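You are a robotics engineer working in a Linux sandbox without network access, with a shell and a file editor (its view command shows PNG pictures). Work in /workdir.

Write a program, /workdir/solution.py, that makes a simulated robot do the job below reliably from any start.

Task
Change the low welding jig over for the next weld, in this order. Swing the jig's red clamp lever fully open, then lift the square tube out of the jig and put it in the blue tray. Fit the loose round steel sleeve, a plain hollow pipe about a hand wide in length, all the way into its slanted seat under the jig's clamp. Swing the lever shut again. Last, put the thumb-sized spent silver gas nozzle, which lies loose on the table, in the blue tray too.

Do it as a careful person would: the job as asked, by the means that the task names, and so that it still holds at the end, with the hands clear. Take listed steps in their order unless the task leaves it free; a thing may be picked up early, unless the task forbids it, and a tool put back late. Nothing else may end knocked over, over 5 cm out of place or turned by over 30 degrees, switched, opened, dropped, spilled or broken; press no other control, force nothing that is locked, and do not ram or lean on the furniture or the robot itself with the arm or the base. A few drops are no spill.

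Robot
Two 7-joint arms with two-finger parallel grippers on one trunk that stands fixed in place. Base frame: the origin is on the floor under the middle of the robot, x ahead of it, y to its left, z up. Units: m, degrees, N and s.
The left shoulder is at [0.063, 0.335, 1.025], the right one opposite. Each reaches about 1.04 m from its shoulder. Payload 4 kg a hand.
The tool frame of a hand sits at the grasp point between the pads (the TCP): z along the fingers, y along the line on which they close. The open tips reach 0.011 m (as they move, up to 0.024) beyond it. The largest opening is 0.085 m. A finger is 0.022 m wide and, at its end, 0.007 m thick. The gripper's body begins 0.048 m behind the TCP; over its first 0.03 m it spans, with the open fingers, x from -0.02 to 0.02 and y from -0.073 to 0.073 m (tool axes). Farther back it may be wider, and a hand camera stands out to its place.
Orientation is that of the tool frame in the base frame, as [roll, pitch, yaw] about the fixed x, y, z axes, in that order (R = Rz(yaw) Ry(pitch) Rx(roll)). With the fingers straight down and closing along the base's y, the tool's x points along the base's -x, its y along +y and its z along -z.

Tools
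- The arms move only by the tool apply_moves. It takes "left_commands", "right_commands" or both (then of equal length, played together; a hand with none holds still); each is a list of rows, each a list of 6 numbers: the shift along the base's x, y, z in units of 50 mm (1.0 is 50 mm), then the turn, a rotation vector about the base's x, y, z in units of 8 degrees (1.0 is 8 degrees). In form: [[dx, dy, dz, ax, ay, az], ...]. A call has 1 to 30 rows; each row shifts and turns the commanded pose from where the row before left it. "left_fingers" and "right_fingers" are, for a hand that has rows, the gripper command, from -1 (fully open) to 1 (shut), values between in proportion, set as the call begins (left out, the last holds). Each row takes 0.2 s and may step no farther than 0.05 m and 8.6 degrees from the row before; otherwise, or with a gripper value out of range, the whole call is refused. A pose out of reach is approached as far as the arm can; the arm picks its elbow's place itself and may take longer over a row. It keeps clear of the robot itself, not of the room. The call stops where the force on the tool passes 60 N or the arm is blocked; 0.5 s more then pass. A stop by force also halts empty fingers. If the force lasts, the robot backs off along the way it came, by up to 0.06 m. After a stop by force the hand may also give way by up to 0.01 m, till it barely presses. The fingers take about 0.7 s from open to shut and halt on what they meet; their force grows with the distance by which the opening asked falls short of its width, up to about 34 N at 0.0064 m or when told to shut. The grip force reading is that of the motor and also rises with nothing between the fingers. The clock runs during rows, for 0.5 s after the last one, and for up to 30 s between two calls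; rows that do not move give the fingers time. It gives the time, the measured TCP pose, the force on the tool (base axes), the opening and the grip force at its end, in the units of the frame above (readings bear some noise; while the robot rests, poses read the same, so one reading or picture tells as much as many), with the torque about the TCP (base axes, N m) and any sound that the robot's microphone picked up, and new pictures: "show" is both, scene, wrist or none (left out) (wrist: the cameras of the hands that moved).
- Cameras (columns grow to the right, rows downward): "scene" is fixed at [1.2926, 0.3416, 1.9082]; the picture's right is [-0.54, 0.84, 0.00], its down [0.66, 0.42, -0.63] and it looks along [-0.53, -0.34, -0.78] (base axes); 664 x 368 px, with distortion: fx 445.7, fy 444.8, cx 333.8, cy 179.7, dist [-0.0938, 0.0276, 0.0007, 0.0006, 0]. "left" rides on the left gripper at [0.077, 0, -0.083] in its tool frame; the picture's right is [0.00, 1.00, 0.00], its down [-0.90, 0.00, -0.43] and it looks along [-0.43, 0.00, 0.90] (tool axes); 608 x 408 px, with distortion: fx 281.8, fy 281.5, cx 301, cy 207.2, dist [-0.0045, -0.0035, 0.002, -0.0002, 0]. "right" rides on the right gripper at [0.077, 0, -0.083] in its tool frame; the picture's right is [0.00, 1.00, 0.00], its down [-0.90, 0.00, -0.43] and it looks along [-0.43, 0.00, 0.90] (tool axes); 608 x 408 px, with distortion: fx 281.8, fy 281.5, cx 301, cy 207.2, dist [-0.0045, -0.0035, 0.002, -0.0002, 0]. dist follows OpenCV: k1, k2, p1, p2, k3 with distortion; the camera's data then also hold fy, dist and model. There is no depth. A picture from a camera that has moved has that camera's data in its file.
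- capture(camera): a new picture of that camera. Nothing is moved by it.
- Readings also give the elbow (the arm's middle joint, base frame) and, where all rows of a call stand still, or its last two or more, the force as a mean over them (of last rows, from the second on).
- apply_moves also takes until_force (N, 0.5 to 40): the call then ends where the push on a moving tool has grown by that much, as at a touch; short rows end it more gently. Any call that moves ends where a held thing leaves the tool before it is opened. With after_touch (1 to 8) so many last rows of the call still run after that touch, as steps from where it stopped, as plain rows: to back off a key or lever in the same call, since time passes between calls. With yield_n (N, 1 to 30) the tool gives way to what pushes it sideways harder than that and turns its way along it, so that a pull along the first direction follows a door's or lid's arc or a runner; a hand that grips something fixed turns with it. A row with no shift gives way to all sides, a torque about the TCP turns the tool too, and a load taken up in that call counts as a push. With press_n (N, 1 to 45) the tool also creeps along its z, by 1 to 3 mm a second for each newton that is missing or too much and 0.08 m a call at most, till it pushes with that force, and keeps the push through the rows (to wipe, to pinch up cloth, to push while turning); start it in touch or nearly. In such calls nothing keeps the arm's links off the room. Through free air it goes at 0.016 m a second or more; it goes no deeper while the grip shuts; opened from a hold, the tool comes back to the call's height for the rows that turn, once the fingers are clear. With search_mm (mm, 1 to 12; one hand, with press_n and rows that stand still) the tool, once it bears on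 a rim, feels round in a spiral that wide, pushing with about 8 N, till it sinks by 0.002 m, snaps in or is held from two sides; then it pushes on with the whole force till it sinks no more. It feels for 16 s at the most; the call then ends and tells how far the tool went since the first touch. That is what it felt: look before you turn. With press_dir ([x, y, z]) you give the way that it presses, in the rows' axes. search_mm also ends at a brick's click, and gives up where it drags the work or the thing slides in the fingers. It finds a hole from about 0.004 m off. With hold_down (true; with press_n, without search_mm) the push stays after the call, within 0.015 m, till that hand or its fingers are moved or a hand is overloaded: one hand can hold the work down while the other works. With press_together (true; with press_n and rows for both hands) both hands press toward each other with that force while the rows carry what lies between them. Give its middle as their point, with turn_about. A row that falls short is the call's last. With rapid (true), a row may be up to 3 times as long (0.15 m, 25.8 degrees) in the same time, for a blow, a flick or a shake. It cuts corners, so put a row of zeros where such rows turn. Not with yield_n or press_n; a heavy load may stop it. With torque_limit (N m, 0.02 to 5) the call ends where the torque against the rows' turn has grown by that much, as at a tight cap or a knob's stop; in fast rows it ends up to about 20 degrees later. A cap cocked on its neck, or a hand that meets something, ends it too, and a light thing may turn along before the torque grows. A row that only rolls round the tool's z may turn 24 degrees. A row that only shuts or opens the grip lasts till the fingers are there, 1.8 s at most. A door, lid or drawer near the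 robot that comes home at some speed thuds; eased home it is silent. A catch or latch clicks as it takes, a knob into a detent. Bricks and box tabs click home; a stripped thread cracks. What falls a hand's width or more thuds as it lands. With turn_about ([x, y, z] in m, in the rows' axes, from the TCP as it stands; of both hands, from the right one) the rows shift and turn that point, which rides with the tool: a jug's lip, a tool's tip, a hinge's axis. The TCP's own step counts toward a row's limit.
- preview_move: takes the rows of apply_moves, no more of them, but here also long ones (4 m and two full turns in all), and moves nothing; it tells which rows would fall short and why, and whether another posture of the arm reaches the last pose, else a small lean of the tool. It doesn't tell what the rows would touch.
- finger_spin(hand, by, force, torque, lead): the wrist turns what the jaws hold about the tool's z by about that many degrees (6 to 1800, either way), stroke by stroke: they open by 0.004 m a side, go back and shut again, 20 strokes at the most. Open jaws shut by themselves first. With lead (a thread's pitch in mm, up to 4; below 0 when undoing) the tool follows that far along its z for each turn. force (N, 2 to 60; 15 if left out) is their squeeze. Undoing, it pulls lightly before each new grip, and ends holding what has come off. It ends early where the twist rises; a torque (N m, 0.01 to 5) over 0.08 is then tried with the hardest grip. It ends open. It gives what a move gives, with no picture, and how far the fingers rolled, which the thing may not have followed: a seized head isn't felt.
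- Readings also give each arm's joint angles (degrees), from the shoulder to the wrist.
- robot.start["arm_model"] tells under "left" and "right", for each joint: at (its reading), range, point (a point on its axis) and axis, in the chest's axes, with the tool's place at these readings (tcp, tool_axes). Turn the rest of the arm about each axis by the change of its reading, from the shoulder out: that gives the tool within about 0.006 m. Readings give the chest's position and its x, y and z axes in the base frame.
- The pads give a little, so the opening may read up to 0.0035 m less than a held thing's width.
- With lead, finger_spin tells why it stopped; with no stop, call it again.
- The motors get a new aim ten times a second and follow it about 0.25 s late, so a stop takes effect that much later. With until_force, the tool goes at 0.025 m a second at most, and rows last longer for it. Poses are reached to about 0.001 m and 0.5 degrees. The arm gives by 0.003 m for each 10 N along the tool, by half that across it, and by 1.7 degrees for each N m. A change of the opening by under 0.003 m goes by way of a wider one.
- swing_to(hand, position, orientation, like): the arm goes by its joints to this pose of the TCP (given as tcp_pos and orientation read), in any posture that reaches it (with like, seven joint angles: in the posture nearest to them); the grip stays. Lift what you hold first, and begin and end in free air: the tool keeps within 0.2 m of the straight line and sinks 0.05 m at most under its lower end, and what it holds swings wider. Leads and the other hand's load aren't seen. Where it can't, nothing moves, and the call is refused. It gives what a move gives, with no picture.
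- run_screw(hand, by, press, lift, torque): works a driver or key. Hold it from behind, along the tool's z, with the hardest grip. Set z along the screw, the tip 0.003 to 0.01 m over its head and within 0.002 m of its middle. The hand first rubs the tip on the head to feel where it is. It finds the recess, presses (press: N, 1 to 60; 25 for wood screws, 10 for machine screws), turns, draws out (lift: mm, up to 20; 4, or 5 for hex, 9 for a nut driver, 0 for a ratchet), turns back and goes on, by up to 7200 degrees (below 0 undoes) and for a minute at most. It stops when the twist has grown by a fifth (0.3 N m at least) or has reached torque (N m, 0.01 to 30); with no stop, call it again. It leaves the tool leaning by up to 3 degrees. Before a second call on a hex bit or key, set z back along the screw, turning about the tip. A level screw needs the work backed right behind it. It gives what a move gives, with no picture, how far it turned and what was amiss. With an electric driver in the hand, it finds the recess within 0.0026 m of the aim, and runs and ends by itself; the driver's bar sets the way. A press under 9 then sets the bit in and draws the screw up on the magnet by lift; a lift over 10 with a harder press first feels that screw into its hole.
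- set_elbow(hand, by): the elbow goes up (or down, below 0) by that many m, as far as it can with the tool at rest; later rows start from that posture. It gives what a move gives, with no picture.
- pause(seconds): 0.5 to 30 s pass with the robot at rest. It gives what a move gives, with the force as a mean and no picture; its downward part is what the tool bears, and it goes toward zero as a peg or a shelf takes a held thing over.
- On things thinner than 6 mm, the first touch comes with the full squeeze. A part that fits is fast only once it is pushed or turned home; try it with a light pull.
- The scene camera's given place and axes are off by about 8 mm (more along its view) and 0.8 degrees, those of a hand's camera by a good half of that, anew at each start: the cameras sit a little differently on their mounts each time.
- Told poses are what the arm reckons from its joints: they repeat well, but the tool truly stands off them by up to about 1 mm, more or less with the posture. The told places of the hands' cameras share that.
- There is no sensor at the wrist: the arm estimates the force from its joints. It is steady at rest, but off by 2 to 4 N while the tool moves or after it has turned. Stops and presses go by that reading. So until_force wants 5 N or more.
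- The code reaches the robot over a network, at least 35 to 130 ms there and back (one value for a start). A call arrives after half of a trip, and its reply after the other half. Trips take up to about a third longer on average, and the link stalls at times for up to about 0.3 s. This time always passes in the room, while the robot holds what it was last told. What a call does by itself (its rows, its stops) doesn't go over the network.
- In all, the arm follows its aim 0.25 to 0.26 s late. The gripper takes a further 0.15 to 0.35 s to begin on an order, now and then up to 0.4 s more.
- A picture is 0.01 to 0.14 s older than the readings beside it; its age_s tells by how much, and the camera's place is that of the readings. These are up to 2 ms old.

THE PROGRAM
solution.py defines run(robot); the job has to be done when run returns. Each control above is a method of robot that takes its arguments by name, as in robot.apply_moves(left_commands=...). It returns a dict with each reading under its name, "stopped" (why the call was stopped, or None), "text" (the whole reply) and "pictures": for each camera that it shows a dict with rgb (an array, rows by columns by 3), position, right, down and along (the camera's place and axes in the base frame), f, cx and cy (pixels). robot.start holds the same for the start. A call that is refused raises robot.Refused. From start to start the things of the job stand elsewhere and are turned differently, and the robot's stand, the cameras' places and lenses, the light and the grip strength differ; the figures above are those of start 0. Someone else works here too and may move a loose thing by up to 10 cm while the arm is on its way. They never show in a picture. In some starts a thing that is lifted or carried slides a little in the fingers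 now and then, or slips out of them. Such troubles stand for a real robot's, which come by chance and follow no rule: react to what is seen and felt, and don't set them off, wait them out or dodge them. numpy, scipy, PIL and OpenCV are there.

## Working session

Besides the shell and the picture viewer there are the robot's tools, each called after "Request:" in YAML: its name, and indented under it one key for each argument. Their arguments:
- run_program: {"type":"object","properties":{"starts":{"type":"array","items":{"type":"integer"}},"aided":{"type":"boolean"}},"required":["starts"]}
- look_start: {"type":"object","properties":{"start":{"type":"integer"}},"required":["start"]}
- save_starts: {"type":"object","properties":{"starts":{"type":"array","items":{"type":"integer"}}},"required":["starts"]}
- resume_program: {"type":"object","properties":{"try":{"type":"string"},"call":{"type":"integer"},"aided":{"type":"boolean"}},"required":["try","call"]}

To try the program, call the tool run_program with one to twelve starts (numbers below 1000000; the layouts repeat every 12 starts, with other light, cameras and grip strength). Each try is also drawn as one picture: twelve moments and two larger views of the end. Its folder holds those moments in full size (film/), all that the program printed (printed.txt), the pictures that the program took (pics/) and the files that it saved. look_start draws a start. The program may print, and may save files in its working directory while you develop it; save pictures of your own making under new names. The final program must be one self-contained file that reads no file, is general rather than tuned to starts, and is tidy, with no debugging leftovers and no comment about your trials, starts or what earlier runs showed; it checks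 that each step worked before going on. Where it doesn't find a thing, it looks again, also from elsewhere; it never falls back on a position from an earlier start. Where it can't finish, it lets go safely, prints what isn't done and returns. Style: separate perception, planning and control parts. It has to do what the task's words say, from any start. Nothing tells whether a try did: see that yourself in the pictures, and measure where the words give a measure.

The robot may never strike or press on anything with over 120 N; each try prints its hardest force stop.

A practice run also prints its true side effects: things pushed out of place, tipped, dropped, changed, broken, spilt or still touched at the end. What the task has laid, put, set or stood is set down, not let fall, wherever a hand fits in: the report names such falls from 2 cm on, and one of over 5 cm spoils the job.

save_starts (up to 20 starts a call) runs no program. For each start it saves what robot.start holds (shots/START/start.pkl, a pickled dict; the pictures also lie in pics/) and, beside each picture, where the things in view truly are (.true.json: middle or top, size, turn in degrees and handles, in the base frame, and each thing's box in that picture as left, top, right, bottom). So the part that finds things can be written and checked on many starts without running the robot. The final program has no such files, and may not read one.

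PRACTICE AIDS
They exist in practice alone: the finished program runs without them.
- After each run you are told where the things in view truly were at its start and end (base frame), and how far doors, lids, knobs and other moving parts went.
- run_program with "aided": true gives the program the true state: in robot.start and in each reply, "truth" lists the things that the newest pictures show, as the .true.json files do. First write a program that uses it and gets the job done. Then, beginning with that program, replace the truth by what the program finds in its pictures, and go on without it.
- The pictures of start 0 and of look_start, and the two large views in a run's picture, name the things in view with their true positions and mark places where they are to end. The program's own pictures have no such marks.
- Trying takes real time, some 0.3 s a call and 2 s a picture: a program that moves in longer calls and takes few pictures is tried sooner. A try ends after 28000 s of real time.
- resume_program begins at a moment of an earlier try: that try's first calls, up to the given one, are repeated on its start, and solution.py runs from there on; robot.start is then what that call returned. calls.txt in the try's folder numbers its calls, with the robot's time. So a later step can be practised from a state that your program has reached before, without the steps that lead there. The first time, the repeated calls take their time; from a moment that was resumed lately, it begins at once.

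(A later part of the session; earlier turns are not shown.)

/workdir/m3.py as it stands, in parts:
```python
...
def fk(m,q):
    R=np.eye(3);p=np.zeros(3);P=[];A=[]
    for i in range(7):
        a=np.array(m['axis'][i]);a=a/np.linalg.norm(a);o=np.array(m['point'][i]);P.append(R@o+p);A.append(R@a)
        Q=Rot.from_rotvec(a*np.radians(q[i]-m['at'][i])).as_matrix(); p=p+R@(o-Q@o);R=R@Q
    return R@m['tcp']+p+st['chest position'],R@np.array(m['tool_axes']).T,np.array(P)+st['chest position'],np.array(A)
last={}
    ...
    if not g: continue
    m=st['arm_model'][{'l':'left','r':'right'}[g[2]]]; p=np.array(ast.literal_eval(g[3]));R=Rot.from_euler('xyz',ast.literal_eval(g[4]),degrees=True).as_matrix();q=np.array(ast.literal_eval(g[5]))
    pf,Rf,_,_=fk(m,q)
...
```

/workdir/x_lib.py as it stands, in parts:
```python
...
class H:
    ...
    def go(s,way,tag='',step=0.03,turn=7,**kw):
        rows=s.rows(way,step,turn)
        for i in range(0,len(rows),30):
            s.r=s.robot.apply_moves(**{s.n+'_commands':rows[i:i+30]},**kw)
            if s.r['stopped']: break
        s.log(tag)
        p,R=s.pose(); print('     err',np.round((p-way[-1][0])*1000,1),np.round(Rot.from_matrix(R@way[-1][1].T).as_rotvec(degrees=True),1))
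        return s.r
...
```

View /workdir/viz/m2.png

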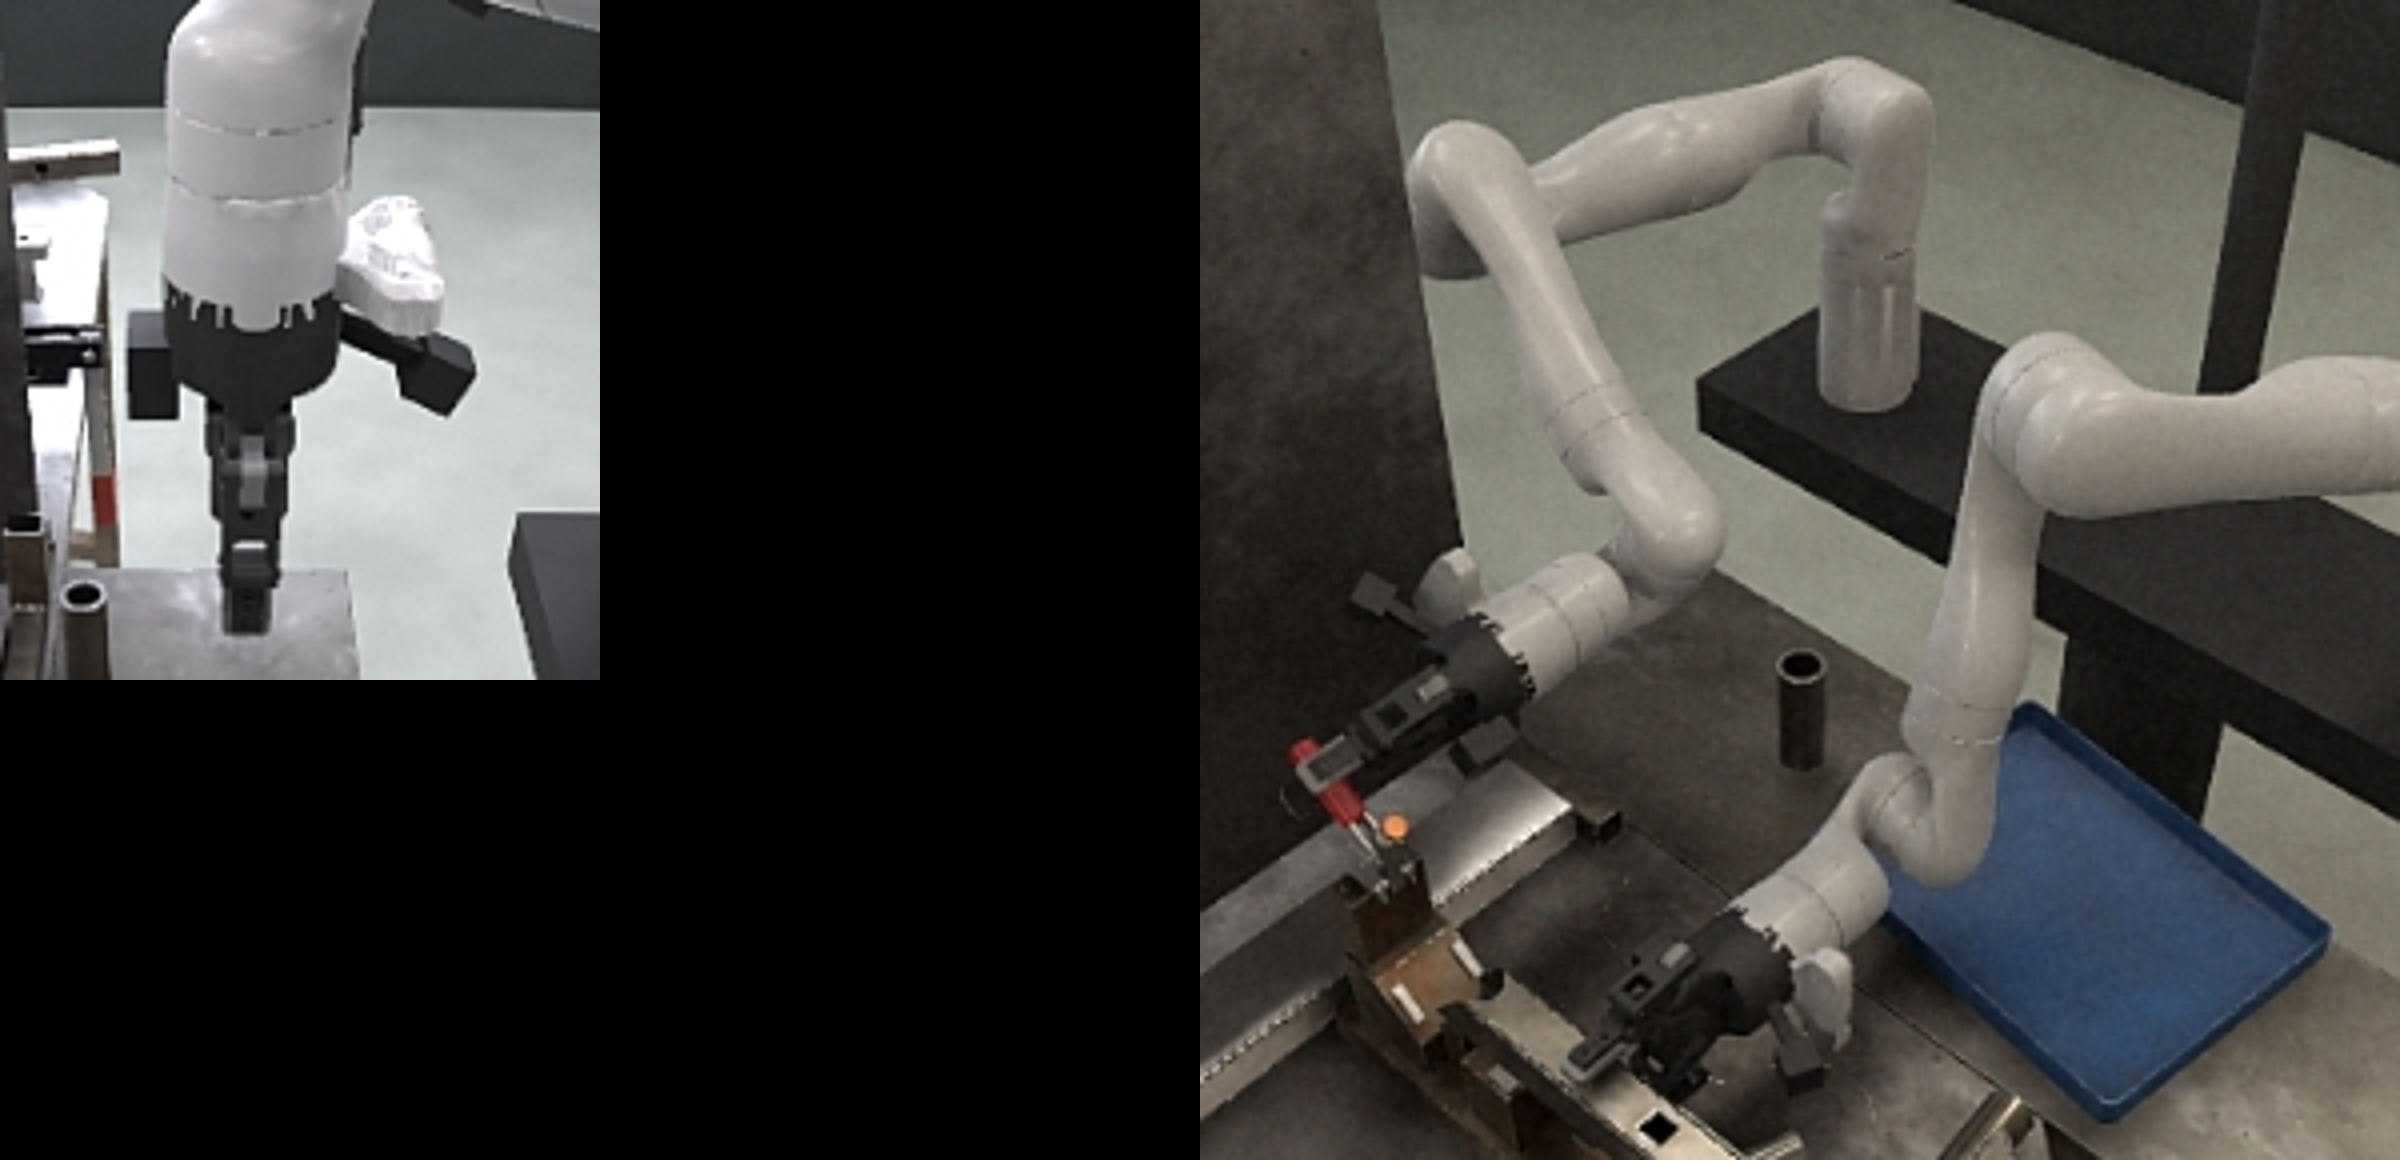

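```bash
mkdir -p /workdir/src; cd /workdir/src; cat > a_geometry.py <<'EOF'
"""Change the welding jig over: lever open, tube out, sleeve in, lever shut, nozzle away.

The parts, in order: geometry, shapes, perception, planning, control, the job.
Lengths are in metres, poses are 4 x 4 matrices in the robot's base frame.
"""
from dataclasses import dataclass
from itertools import product

import cv2
import numpy as np
from scipy import ndimage
from scipy.optimize import least_squares
from scipy.spatial import ConvexHull
from scipy.spatial.transform import Rotation


class Trouble(Exception):
    """A step did not go as it should."""


# ======================================================================================
# Geometry
# ======================================================================================

X, Y, Z = np.eye(3)


def norm(v):
    return np.linalg.norm(v, axis=-1)


def unit(v):
    return np.asarray(v, float) / np.maximum(norm(v), 1e-12)[..., None]


def pose(place=(0, 0, 0), axes=np.eye(3)):
    T = np.eye(4)
    T[:3, :3], T[:3, 3] = axes, place
    return T


def turn(axis, degrees):
    """A pure rotation about an axis through the origin."""
    return pose(axes=Rotation.from_rotvec(unit(axis) * np.radians(degrees)).as_matrix())


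def frame(place, z, x):
    """The pose with this z axis whose x axis is as near to x as can be."""
    z = unit(z)
    x = unit(x - z * (z @ x))
    return pose(place, np.column_stack([x, np.cross(z, x), z]))


def inverse(T):
    return np.linalg.inv(T)


def moved(T, shift):
    """The pose shifted along the base's axes."""
    T = T.copy()
    T[..., :3, 3] += shift
    return T


def backed(T, distance):
    """The pose drawn back along its own z axis."""
    return moved(T, -distance * T[..., :3, 2])


def apply(T, points):
    return np.asarray(points) @ np.swapaxes(T[..., :3, :3], -1, -2) + (
        T[:3, 3] if T.ndim == 2 else T[..., None, :3, 3])


def difference(A, B):
    """The shift and the rotation vector (base axes) that lead from pose A to pose B."""
    spin = B[..., :3, :3] @ np.swapaxes(A[..., :3, :3], -1, -2)
    return B[..., :3, 3] - A[..., :3, 3], Rotation.from_matrix(spin).as_rotvec()


def stepped(T, shift, spin):
    T = moved(T, shift)
    T[..., :3, :3] = Rotation.from_rotvec(spin).as_matrix() @ T[..., :3, :3]
    return T


def angle_between(a, b):
    return np.degrees(np.arccos(np.clip(unit(a) @ unit(b), -1, 1)))


def heading(degrees):
    return np.array([np.cos(np.radians(degrees)), np.sin(np.radians(degrees)), 0.0])
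EOF
cat > b_shapes.py <<'EOF'


# ======================================================================================
# Shapes: sizes of the things and of the robot. Where things stand comes from pictures.
# ======================================================================================

# The jig's frame has its origin on the table under the lever's pivot, z up, y along
# the tube and x along the pivot.
SEAT_SLANT = 40.7
SEAT = pose((0, 0.0350, 0.0785)) @ turn(X, -SEAT_SLANT)    # foot of the seated sleeve, z its axis
LEVER_PIVOT = np.array([0, 0, 0.192])
LEVER_SWING = 55.0
HANDLE_SPAN, HANDLE_RADIUS = (0.024, 0.093), 0.0105         # the red part, from the pivot

# Loose things have their origin in their middle and z along their length.
TUBE_LENGTH, TUBE_SIDE = 0.257, 0.040
TUBE_IN_JIG = frame((0, 0.1825, 0.112), Y, X)
TUBE_BALANCE = 0.008                                       # from the middle to the square end
SLEEVE_LENGTH, SLEEVE_RADIUS, SLEEVE_BORE = 0.100, 0.0185, 0.0148
NOZZLE_LENGTH, NOZZLE_RADIUS = 0.056, 0.011

# The tray's frame has its origin on the table under its middle and x along its length.
TRAY_SIZE, TRAY_FLOOR = np.array([0.32, 0.24, 0.03]), 0.004

# The hand camera in the tool's frame: x right, y down, z along the view.
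CAMERA = frame((0.077, 0, -0.083), (-0.43, 0, 0.90), Y)


def prism(x0, x1, outline):
    """Corners of a solid with this (y, z) outline that runs from x0 to x1; sizes in mm."""
    return np.array([(x, y, z) for x in (x0, x1) for y, z in outline]) / 1000


def slab(x0, x1, y0, y1, z0, z1):
    return prism(x0, x1, [(y0, z0), (y1, z0), (y1, z1), (y0, z1)])


JIG_SOLIDS = [
    slab(-41, 41, -36, 328, 0, 27),                                                  # base
    prism(-34, 34, [(-22, 27), (52.5, 27), (52.5, 62.7), (10.7, 98.7), (-22, 98.7)]),  # seat
    prism(-16, 16, [(49, 27), (77.3, 27), (77.3, 91), (69.2, 91), (49, 67)]),        # ledge
    slab(-29.5, 29.5, -24.3, 0, 98.7, 163.8),                                        # clamp post
    slab(-33.7, 33.7, 98.9, 144.3, 27, 92),                                          # tube rests
    slab(-33.7, 33.7, 233.6, 300.8, 27, 92),
    slab(-15.8, 15.8, 313.3, 322.9, 27, 120.2),                                      # end stop
] + [solid for s in (-1, 1) for solid in (
    prism(21.1 * s, 29.8 * s, [(43.4, 70.5), (22.5, 88.5), (28.5, 95.5), (49.4, 77.5)]),  # cheeks
    slab(21.8 * s, 31.6 * s, 122.7, 144, 92, 99.1),                                  # tube guides
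    slab(21.8 * s, 31.6 * s, 235.7, 297.8, 92, 106.9),
    prism(10.4 * s, 12.5 * s, [(-24, 163.8), (15.2, 163.8), (9.7, 200.8), (-13.6, 200.8)]),  # clamp
)]


@dataclass
class Block:
    """An obstacle: a box with these half sizes, rounded off by a radius."""
    at: np.ndarray
    half: tuple
    radius: float = 0.0


def block(at, x0, x1, y0, y1, z0, z1):
    low, high = np.array([x0, y0, z0]), np.array([x1, y1, z1])
    return Block(at @ pose((low + high) / 2), (high - low) / 2)


def rod(a, b, radius):
    a, b = np.asarray(a, float), np.asarray(b, float)
    return Block(frame((a + b) / 2, b - a, np.array([0.53, 0.71, 0.13])), (0, 0, norm(b - a) / 2), radius)


def lever_pose(jig, angle):
    """The lever's frame: origin in the pivot, z along the handle."""
    return jig @ pose(LEVER_PIVOT) @ turn(X, angle)


def jig_blocks(jig):
    return [
        block(jig, -0.041, 0.041, -0.036, 0.328, 0, 0.028),
        block(jig, -0.034, 0.034, -0.022, 0.053, 0, 0.064),
        block(jig @ SEAT, -0.034, 0.034, -0.032, 0.024, -0.03, 0.009),
        block(jig, -0.016, 0.016, 0.049, 0.078, 0, 0.091),
        block(jig, -0.034, 0.034, -0.025, 0.004, 0, 0.166),
        block(jig, -0.016, 0.016, -0.025, 0.016, 0.16, 0.201),
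        block(jig, -0.034, 0.034, 0.098, 0.145, 0, 0.1),
        block(jig, -0.034, 0.034, 0.233, 0.301, 0, 0.107),
        block(jig, -0.016, 0.016, 0.313, 0.323, 0, 0.121),
    ]


def clamp_arm_block(jig, lever_angle):
    """The arm with the pad, which swings up as the lever opens."""
    arm = jig @ pose((0, 0.008, 0.173)) @ turn(X, 94 * lever_angle / LEVER_SWING)
    return block(arm, -0.009, 0.009, 0, 0.066, -0.026, 0.012)


def handle_block(jig, lever_angle):
    ends = apply(lever_pose(jig, lever_angle), [(0, 0, 0.02), (0, 0, 0.085)])
    return rod(*ends, HANDLE_RADIUS + 0.001)


def bench_blocks(jig):
    """The table and what stands on it round the jig."""
    return [
        block(jig, -0.56, 0.9, -0.42, 0.95, -0.06, 0),                 # table tops
        block(jig, -0.24, 0.40, -0.20, -0.175, 0, 0.68),               # spatter screen
        block(jig, -0.228, -0.188, -0.185, -0.14, 0, 0.14),            # its post and foot
        block(jig, -0.228, -0.188, -0.26, -0.028, 0, 0.035),
        block(jig, -0.19, 0.2, -0.135, -0.05, 0, 0.042),               # box section
        block(jig, -0.21, 0.35, 0.35, 0.65, 0, 0.042),                 # finished brackets
        block(jig, 0.08, 0.5, 0.15, 0.26, 0, 0.035),                   # torch
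        block(jig, -0.26, 0.9, -1.2, -0.26, 0, 0.3),                   # the next bench
    ]


def tray_blocks(tray):
    x, y, z = TRAY_SIZE[0] / 2, TRAY_SIZE[1] / 2, TRAY_SIZE[2]
    return [block(tray, -x, x, -y, y, 0, TRAY_FLOOR),
            block(tray, -x, x, y - 0.005, y, 0, z), block(tray, -x, x, -y, 0.005 - y, 0, z),
            block(tray, x - 0.005, x, -y, y, 0, z), block(tray, -x, 0.005 - x, -y, y, 0, z)]


def trunk_blocks():
    return [block(np.eye(4), -0.1, 0.185, -0.5, 0.5, 0.6, 0.745), rod((-0.05, 0, 0.7), (-0.05, 0, 1.8), 0.04),
            block(np.eye(4), -1.0, -0.35, -2, 2, 0, 2.5)]


@dataclass(frozen=True)
class Shape:
    """A loose thing, as far as gripping it and keeping clear of it go."""
    name: str
    length: float
    width: float
    radius: float      # of the balls that enclose it

    def block(self, at):
        return Block(at, (self.width / 2, self.width / 2, self.length / 2))

    def balls(self):
        end = self.length / 2 - self.width / 4
        along = np.linspace(-end, end, int(self.length / self.width * 1.5) + 1)
        return np.array([(0, 0, z, self.radius) for z in along])


TUBE = Shape("square tube", TUBE_LENGTH, TUBE_SIDE, 0.029)
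SLEEVE = Shape("sleeve", SLEEVE_LENGTH, 2 * SLEEVE_RADIUS, 0.022)
NOZZLE = Shape("gas nozzle", NOZZLE_LENGTH, 2 * NOZZLE_RADIUS, 0.013)

FULL_OPENING = 0.085


def finger_reach(opening):
    """How far the finger tips stand beyond the TCP."""
    return np.sqrt(0.057 ** 2 - (opening / 2 - 0.005) ** 2) - 0.032


def finger_balls(opening):
    """Balls (x, y, z, radius) in the tool's frame that enclose the fingers."""
    y, tip = opening / 2, finger_reach(opening)
    one = [(x, y + 0.0035, tip - z, 0.0045) for x in (-0.0075, 0.0075) for z in (0.0035, 0.016)]
    one += [(0, y + 0.008, tip - 0.029, 0.012), (0, y + 0.016, tip - 0.047, 0.015)]
    return np.array(one + [(x, -y, z, r) for x, y, z, r in one])


HAND_BALLS = np.array(
    [(0, y, -0.066, 0.021) for y in (-0.054, -0.027, 0, 0.027, 0.054)]
    + [(0, 0, z, 0.043) for z in (-0.112, -0.15, -0.19, -0.23, -0.27)]
    + [(-0.042, 0, z, 0.02) for z in (-0.093, -0.11)]
    + [(0.082, 0, -0.095, 0.024), (0.056, 0, -0.115, 0.016)]
    + [(0.06, y, -0.15, 0.026) for y in (-0.028, 0, 0.028)])
EOF
cat > d_planning.py <<'EOF'


# ======================================================================================
# Planning
# ======================================================================================

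class Arm:
    """Kinematics of one arm, for many postures (rows of seven angles in radians) at once."""

    def __init__(self, start, name):
        model = start["arm_model"][name]
        chest = pose(start["chest position"], np.transpose(start["chest axes"]))
        self.given = np.radians(model["at"])
        self.low, self.high = np.radians(model["range"]).T
        self.points = apply(chest, model["point"])
        self.axes = unit(np.array(model["axis"]) @ chest[:3, :3].T)
        tool_axes = np.array(model["tool_axes"])
        self.tool = chest @ frame(model["tcp"], tool_axes[2], tool_axes[0])
        self.shoulder = self.points[1]
        self.cross = np.cross(np.eye(3), self.axes[:, None])

    def chain(self, q):
        """The joints' places and axes, and the tool's pose."""
        R, p = np.tile(np.eye(3), (len(q), 1, 1)), np.zeros((len(q), 3))
        points, axes = [], []
        for point, axis, K, angle in zip(self.points, self.axes, self.cross, (q - self.given).T):
            points.append(R @ point + p)
            axes.append(R @ axis)
            angle = angle[:, None, None]
            R = R @ (np.eye(3) + np.sin(angle) * K + (1 - np.cos(angle)) * (K @ K))
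            p = points[-1] - R @ point
        T = np.tile(np.eye(4), (len(q), 1, 1))
        T[:, :3, :3], T[:, :3, 3] = R, p
        return np.stack(points, 1), np.stack(axes, 1), T @ self.tool

    def tool_at(self, q):
        return self.chain(q[None])[2][0]

    def solve(self, q, goals, rounds, damping=1e-5):
        """Bring the tool to the goals by the least joint motion; also tells which got there."""
        for _ in range(rounds):
            points, axes, T = self.chain(q)
            J = np.concatenate([np.cross(axes, T[:, None, :3, 3] - points), axes], 2)
            error = np.concatenate(difference(T, goals), 1)[..., None]
            step = (J @ np.linalg.solve(J.transpose(0, 2, 1) @ J + damping * np.eye(6), error))[..., 0]
            q = q + step / np.maximum(1, np.abs(step).max(1, keepdims=True) / 0.5)
        shift, spin = difference(self.chain(q)[2], goals)
        return q, (norm(shift) < 0.001) & (norm(spin) < 0.005)

    def slack(self, q):
        """How far each joint is from the end of its range, in degrees."""
        return np.degrees(np.minimum(q - self.low, self.high - q))

    def may_reach(self, goals):
        wrist = norm(backed(goals, 0.31)[..., :3, 3] - self.shoulder)
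        return (wrist > 0.25) & (wrist < 0.732)

    def postures(self, goals, now, tries):
        """Many postures that reach the goals: the goal's index for each, and the postures."""
        index = np.repeat(np.arange(len(goals)), tries)
        q = np.radians(np.random.default_rng(0).uniform(
            (-60, -10, -70, 40, -170, -90, -170), (60, 80, 70, 130, 170, 90, 170), (len(index), 7)))
        toward = backed(goals, 0.31)[index, :3, 3] - self.shoulder
        q[:, 0] += np.arctan2(toward[:, 1], toward[:, 0]) * self.axes[0, 2]
        q[::tries] = now
        q, _ = self.solve(q, goals[index], 14, damping=2e-3)
        q, reached = self.solve(q, goals[index], 4)
        q = (q + np.pi) % (2 * np.pi) - np.pi
        keep = reached & (self.slack(q).min(1) > MIN_SLACK)
        return index[keep], q[keep]

    def link_balls(self, points):
        """Balls round the upper arm and the forearm."""
        shoulder, elbow, wrist = points[:, 1, None], points[:, 3, None], points[:, 5, None]
        upper, fore = np.linspace(0.3, 1, 6)[:, None], np.linspace(0.2, 1, 6)[:, None]
        centres = np.concatenate([shoulder + upper * (elbow - shoulder), elbow + fore * (wrist - elbow)], 1)
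        return centres, np.array([0.05] * 5 + [0.068] + [0.05] * 5 + [0.056])

    def column(self):
        return rod(self.shoulder - 0.28 * Z, self.shoulder, 0.06)

    def blocks(self, q):
        """This arm as an obstacle to the other one."""
        points, _, T = (a[0] for a in self.chain(q[None]))
        return [self.column(), rod(points[1], points[3], 0.075), rod(points[3], points[5], 0.07),
                rod(points[5], T[:3, 3], 0.08), rod(*apply(T, [(0.07, 0, -0.09), (0.06, 0, -0.15)]), 0.06)]


MIN_SLACK = 6.0                                     # degrees that every joint keeps in hand
LEAST_GAPS = np.array([0.012, 0.005, 0.0005, 0.004])  # for links, hand, fingers and load
GOOD_GAPS = np.array([0.05, 0.025, 0.008, 0.025])


def gap_to(blocks, centres, radii):
    """The least gap between the blocks and each set of balls."""
    flat = centres.reshape(-1, 3).astype(np.float32)
    low, high = flat.min(0) - 0.13, flat.max(0) + 0.13
    least = np.ones(len(flat), np.float32)
    for b in blocks:
        extent = np.abs(b.at[:3, :3]) @ b.half + b.radius
        if np.any(b.at[:3, 3] + extent < low) or np.any(b.at[:3, 3] - extent > high):
            continue
        out = np.abs((flat - np.float32(b.at[:3, 3])) @ np.float32(b.at[:3, :3])) - np.float32(b.half)
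        np.maximum(out, 0, out=out)
        np.minimum(least, np.sqrt(np.einsum("ij,ij->i", out, out)) - b.radius, out=least)
    return (least.reshape(centres.shape[:-1]) - radii).min(-1)


def hand_gaps(T, blocks, opening):
    """Gaps of the hand's body and of the fingers at these tool poses."""
    return [gap_to(blocks, apply(T, balls[:, :3]), balls[:, 3]) for balls in (HAND_BALLS, finger_balls(opening))]


def gaps(arm, q, blocks, opening, load=None):
    """Gaps of links, hand, fingers and load. load is a Shape and its poses in the tool's frame."""
    points, _, T = arm.chain(q)
    links, radii = arm.link_balls(points)
    near_hand = blocks + [arm.column()]
    hand, fingers = hand_gaps(T, near_hand, opening)
    folded = norm(apply(T, HAND_BALLS[::2, :3])[:, :, None] - links[:, None, :5]).min((1, 2)) - 0.11
    carried = np.ones(len(q))
    if load is not None:
        balls = load[0].balls()
        carried = gap_to(near_hand, apply(T @ load[1], balls[:, :3]), balls[:, 3])
    return np.stack([gap_to(blocks, links, radii), np.minimum(hand, folded), fingers, carried], 1)


def strain(arm, q, gap):
    """What speaks against postures with these gaps; infinite where they won't do at all."""
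    slack = arm.slack(q)
    cost = (np.clip(1 - slack / 25, 0, 1) ** 2).sum(1) * 2 + (np.clip(1 - gap / GOOD_GAPS, 0, 1) ** 2).sum(1) * 1.5
    return np.where((slack.min(1) > MIN_SLACK) & (gap > LEAST_GAPS).all(1), cost, np.inf)


@dataclass
class Leg:
    """A straight move of the tool to a goal, with the things to keep clear of on the way."""
    goal: np.ndarray
    opening: float
    blocks: list
    load: tuple = None


@dataclass
class Option:
    """One way to do something: legs, of which the first only names where the tool begins."""
    legs: list
    cost: float = 0.0
    note: object = None


def rehearse(arm, q, options):
    """The cost of following each option's legs from its posture. All have like legs."""
    cost = np.array([o.cost for o in options], float)
    q = q.copy()
    at = np.array([o.legs[0].goal for o in options])
    for k, leg in enumerate(options[0].legs[1:], 1):
        goals = np.array([o.legs[k].goal for o in options])
        held = np.array([o.legs[k].load[1] for o in options]) if leg.load else None
        shift, spin = difference(at, goals)
        steps = int(max(norm(shift).max() / 0.02, norm(spin).max() / 0.07)) + 1
        worst = np.zeros(len(q))
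        for s in np.arange(1, steps + 1) / steps:
            on = np.isfinite(cost + worst)
            if not on.any():
                return cost + worst
            new, reached = arm.solve(q[on], stepped(at[on], s * shift[on], s * spin[on]), 2)
            jump = np.abs(new - q[on]).max(1)
            gap = gaps(arm, new, leg.blocks, leg.opening, leg.load and (leg.load[0], held[on]))
            worst[on] = np.maximum(worst[on], np.where(reached & (jump < 0.3), strain(arm, new, gap), np.inf))
            cost[on] += 0.15 * jump + 4 * np.maximum(jump - 0.13, 0)
            q[on] = new
        cost += worst / np.sqrt(len(options[0].legs) - 1)
        at = goals
    return cost


def rank(arm, now, options, tries=16, keep=500):
    """The options that the arm can follow, best first, as (cost, option, starting posture)."""
    options = [o for o in options if arm.may_reach(np.array([leg.goal for leg in o.legs])).all()]
    for k in range(len(options[0].legs) if options else 0):
        if options:
            leg = options[0].legs[k]
            hand, fingers = hand_gaps(np.array([o.legs[k].goal for o in options]), leg.blocks, leg.opening)
            options = [o for o, ok in zip(options, (hand > LEAST_GAPS[1]) & (fingers > LEAST_GAPS[2])) if ok]
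    options = sorted(options, key=lambda o: o.cost)[:160]
    if not options:
        return []
    index, q = arm.postures(np.array([o.legs[0].goal for o in options]), now, max(tries, 160 // len(options)))
    if not len(q):
        return []
    first = options[0].legs[0]
    load = first.load and (first.load[0], np.array([options[i].legs[0].load[1] for i in index]))
    cost = strain(arm, q, gaps(arm, q, first.blocks, first.opening, load))
    cost += 0.2 * np.abs(q - now).max(1) + 0.15 * np.abs(q[:, 2]) + 0.1 * np.abs(q[:, 4]) + 2 * (q[:, 1] < -0.7)
    best = [k for k in np.argsort(cost + [options[i].cost for i in index])[:keep] if np.isfinite(cost[k])]
    if not best:
        return []
    chosen, q = [options[i] for i in index[best]], q[best]
    cost = cost[best] + rehearse(arm, q, chosen)
    return [(cost[k], chosen[k], q[k]) for k in np.argsort(cost) if np.isfinite(cost[k])]


def joint_way(arm, start, goal, leg):
    """Postures to swing through from start to goal, clear of the leg's blocks; None if there are none."""
    def gap(q):
        return gaps(arm, q, leg.blocks, leg.opening, leg.load)

    wanted = np.minimum([0.03, 0.025, 0.025, 0.02], gap(np.array([start, goal])).min(0) - 0.003)

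    def free(a, b):
        a, b = np.broadcast_arrays(np.atleast_2d(a), np.atleast_2d(b))
        ok = np.ones(len(a), bool)
        steps = int(np.abs(b - a)[:, :6].max() / 0.035 + np.abs(b - a)[:, 6].max() / 0.2) + 2
        shares = np.linspace(0, 1, steps + 1)
        for some in np.array_split(np.random.default_rng(0).permutation(shares), 1 if len(a) == 1 else 8):
            if ok.any() and len(some):
                q = a[ok, None] + some[:, None] * (b - a)[ok, None]
                ok[ok] = (gap(q.reshape(-1, 7)) > wanted).reshape(len(q), -1).all(1)
        return ok

    if free(start, goal)[0]:
        return [goal]
    rng = np.random.default_rng(0)
    from_start, to_goal = np.empty((0, 7)), np.empty((0, 7))
    for spread in (0.2, 0.4, 0.7, 1.0):
        via = start + rng.uniform(0, 1, (150, 1)) * (goal - start) + rng.normal(0, spread, (150, 7))
        via = via[(arm.slack(via).min(1) > MIN_SLACK) & (gap(via) > wanted + 0.02).all(1)]
        if not len(via):
            continue
        ahead, behind = free(start, via), free(via, goal)
        if (ahead & behind).any():
            via = via[ahead & behind]
            return [via[np.argmin(norm(via - start) + norm(via - goal))], goal]
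        from_start, to_goal = np.r_[from_start, via[ahead]], np.r_[to_goal, via[behind]]
    pairs = sorted(product(from_start, to_goal), key=lambda p: norm(np.diff([start, *p, goal], axis=0)).sum())[:300]
    if pairs:
        ok = free(*np.swapaxes(pairs, 0, 1))
        if ok.any():
            return [*pairs[np.argmax(ok)], goal]
    return None


# ---- tool poses for each kind of work

def view_pose(target, azimuth, elevation, distance, roll=0):
    """The tool's pose from which its camera looks at the target, heading and dipping as given."""
    along = heading(azimuth) * np.cos(np.radians(elevation)) - Z * np.sin(np.radians(elevation))
    return frame(target - distance * along, along, heading(azimuth - 90)) @ turn(Z, roll) @ inverse(CAMERA)


def grip_pose(along, lean, spin, depth=0.0):
    """A grip in a thing's frame, at a point on its axis.

    The fingers close across the axis. With no lean they point square at it, else they lean
    toward the thing's -z end; the camera is toward its +z end. spin turns the grip about the axis.
    """
    return pose(along * Z) @ turn(Z, spin) @ turn(Y, lean) @ frame(depth * X, X, Z)
EOF
cat > e_control.py <<'EOF'


# ======================================================================================
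# Control
# ======================================================================================

class Dropped(Trouble):
    """What the hand held has left it."""


class Rig:
    """The robot and its latest readings."""

    def __init__(self, robot):
        self.robot, self.readings = robot, robot.start

    def call(self, control, **arguments):
        try:
            reply = getattr(self.robot, control)(**arguments)
        except self.robot.Refused as refusal:
            raise Trouble(f"{control} was refused: {refusal}") from None
        if "left_tcp_pos" in reply:
            self.readings = reply
        return reply

    def picture(self, camera):
        return self.call("capture", camera=camera)["pictures"][camera]


class Hand:
    """Moves one arm and its gripper."""

    def __init__(self, rig, name):
        self.rig, self.name = rig, name
        self.arm = Arm(rig.robot.start, name)
        self.opening = FULL_OPENING
        self.holding = None

    def reading(self, what):
        return np.array(self.rig.readings[f"{self.name}_{what}"], float)

    @property
    def pose(self):
        axes = Rotation.from_euler("xyz", self.reading("orientation"), degrees=True).as_matrix()
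        return pose(self.reading("tcp_pos"), axes)

    @property
    def posture(self):
        return np.radians(self.reading("joint angles"))

    @property
    def width(self):
        return float(self.reading("gripper_width"))

    def _call(self, control, **arguments):
        stopped = self.rig.call(control, **arguments)["stopped"]
        if self.holding and self.width < 0.6 * self.holding.width:
            lost, self.holding = self.holding, None
            raise Dropped(f"the {lost.name} left the fingers")
        return stopped

    def _play(self, rows, **settings):
        for k in range(0, len(rows), 30):
            stopped = self._call("apply_moves", **{f"{self.name}_commands": rows[k:k + 30]}, **settings)
            if stopped:
                return stopped
        return None

    def _rows(self, goals, step, degrees):
        rows, at = [], self.pose
        for goal in goals:
            shift, spin = difference(at, goal)
            count = int(max(norm(shift) / step, np.degrees(norm(spin)) / degrees)) + 1
            rows += [(np.r_[shift / 0.05, np.degrees(spin) / 8] / count).tolist()] * count
            at = goal
        return rows

    def move(self, *goals, step=0.02, degrees=4.0):
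        """Go through the goals in straight lines."""
        stopped = self._play(self._rows(goals, step, degrees))
        if stopped:
            raise Trouble(f"the {self.name} hand was {stopped}")

    def settle(self, goal):
        """Take out what is left of the error after a move."""
        for _ in range(3):
            shift, spin = difference(self.pose, goal)
            if norm(shift) < 0.0005 and norm(spin) < 0.005:
                break
            self.move(goal, step=0.003)

    def feel(self, goal, force=6.0, step=0.002):
        """Go toward the goal till the tool touches something; tells whether it did."""
        return bool(self._play(self._rows([goal], step, 2.0), until_force=force))

    def swing(self, postures):
        """Go by the joints through these postures, in pieces short enough to keep to the way planned."""
        for goal in postures:
            start = self.posture
            pieces = int(np.abs(goal - start)[:6].max() / np.radians(60)) + 1
            for share in np.arange(1, pieces + 1) / pieces:
                q = start + share * (goal - start)
                T = self.arm.tool_at(q)
                stopped = self._call(
                    "swing_to", hand=self.name, position=T[:3, 3].tolist(), like=np.degrees(q).tolist(),
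                    orientation=Rotation.from_matrix(T[:3, :3]).as_euler("xyz", degrees=True).tolist())
                if stopped:
                    raise Trouble(f"the {self.name} arm was {stopped}")

    def fingers(self, opening):
        """Set the fingers; 0 grips as hard as they can."""
        if opening > 0:
            self.holding = None
        self._play([[0.0] * 6] * 2, **{f"{self.name}_fingers": float(np.clip(1 - 2 * opening / FULL_OPENING, -1, 1))})
        self.opening = self.width
EOF
cat > /workdir/sim.py <<'EOF'
import pickle,json,glob,sys,time
import numpy as np
np.set_printoptions(precision=4,suppress=True,linewidth=170)
def src(*parts):
    g={'__name__':'__main__'}
    for f in sorted(glob.glob('/workdir/src/[a-z]_*.py')):
        if f.split('/')[-1][0] in parts: exec(compile(open(f).read(),f,'exec'),g)
    return g
def start(s): return pickle.load(open(f'/workdir/shots/{s}/start.pkl','rb'))
def truth(s):
    T={}
    for c in ['scene','left','right']:
        for t in json.load(open(f'/workdir/shots/{s}/pics/000_{c}.true.json'))['things']: T.setdefault(t['name'],t)
    return T
EOF
```

```text
(no output)
```

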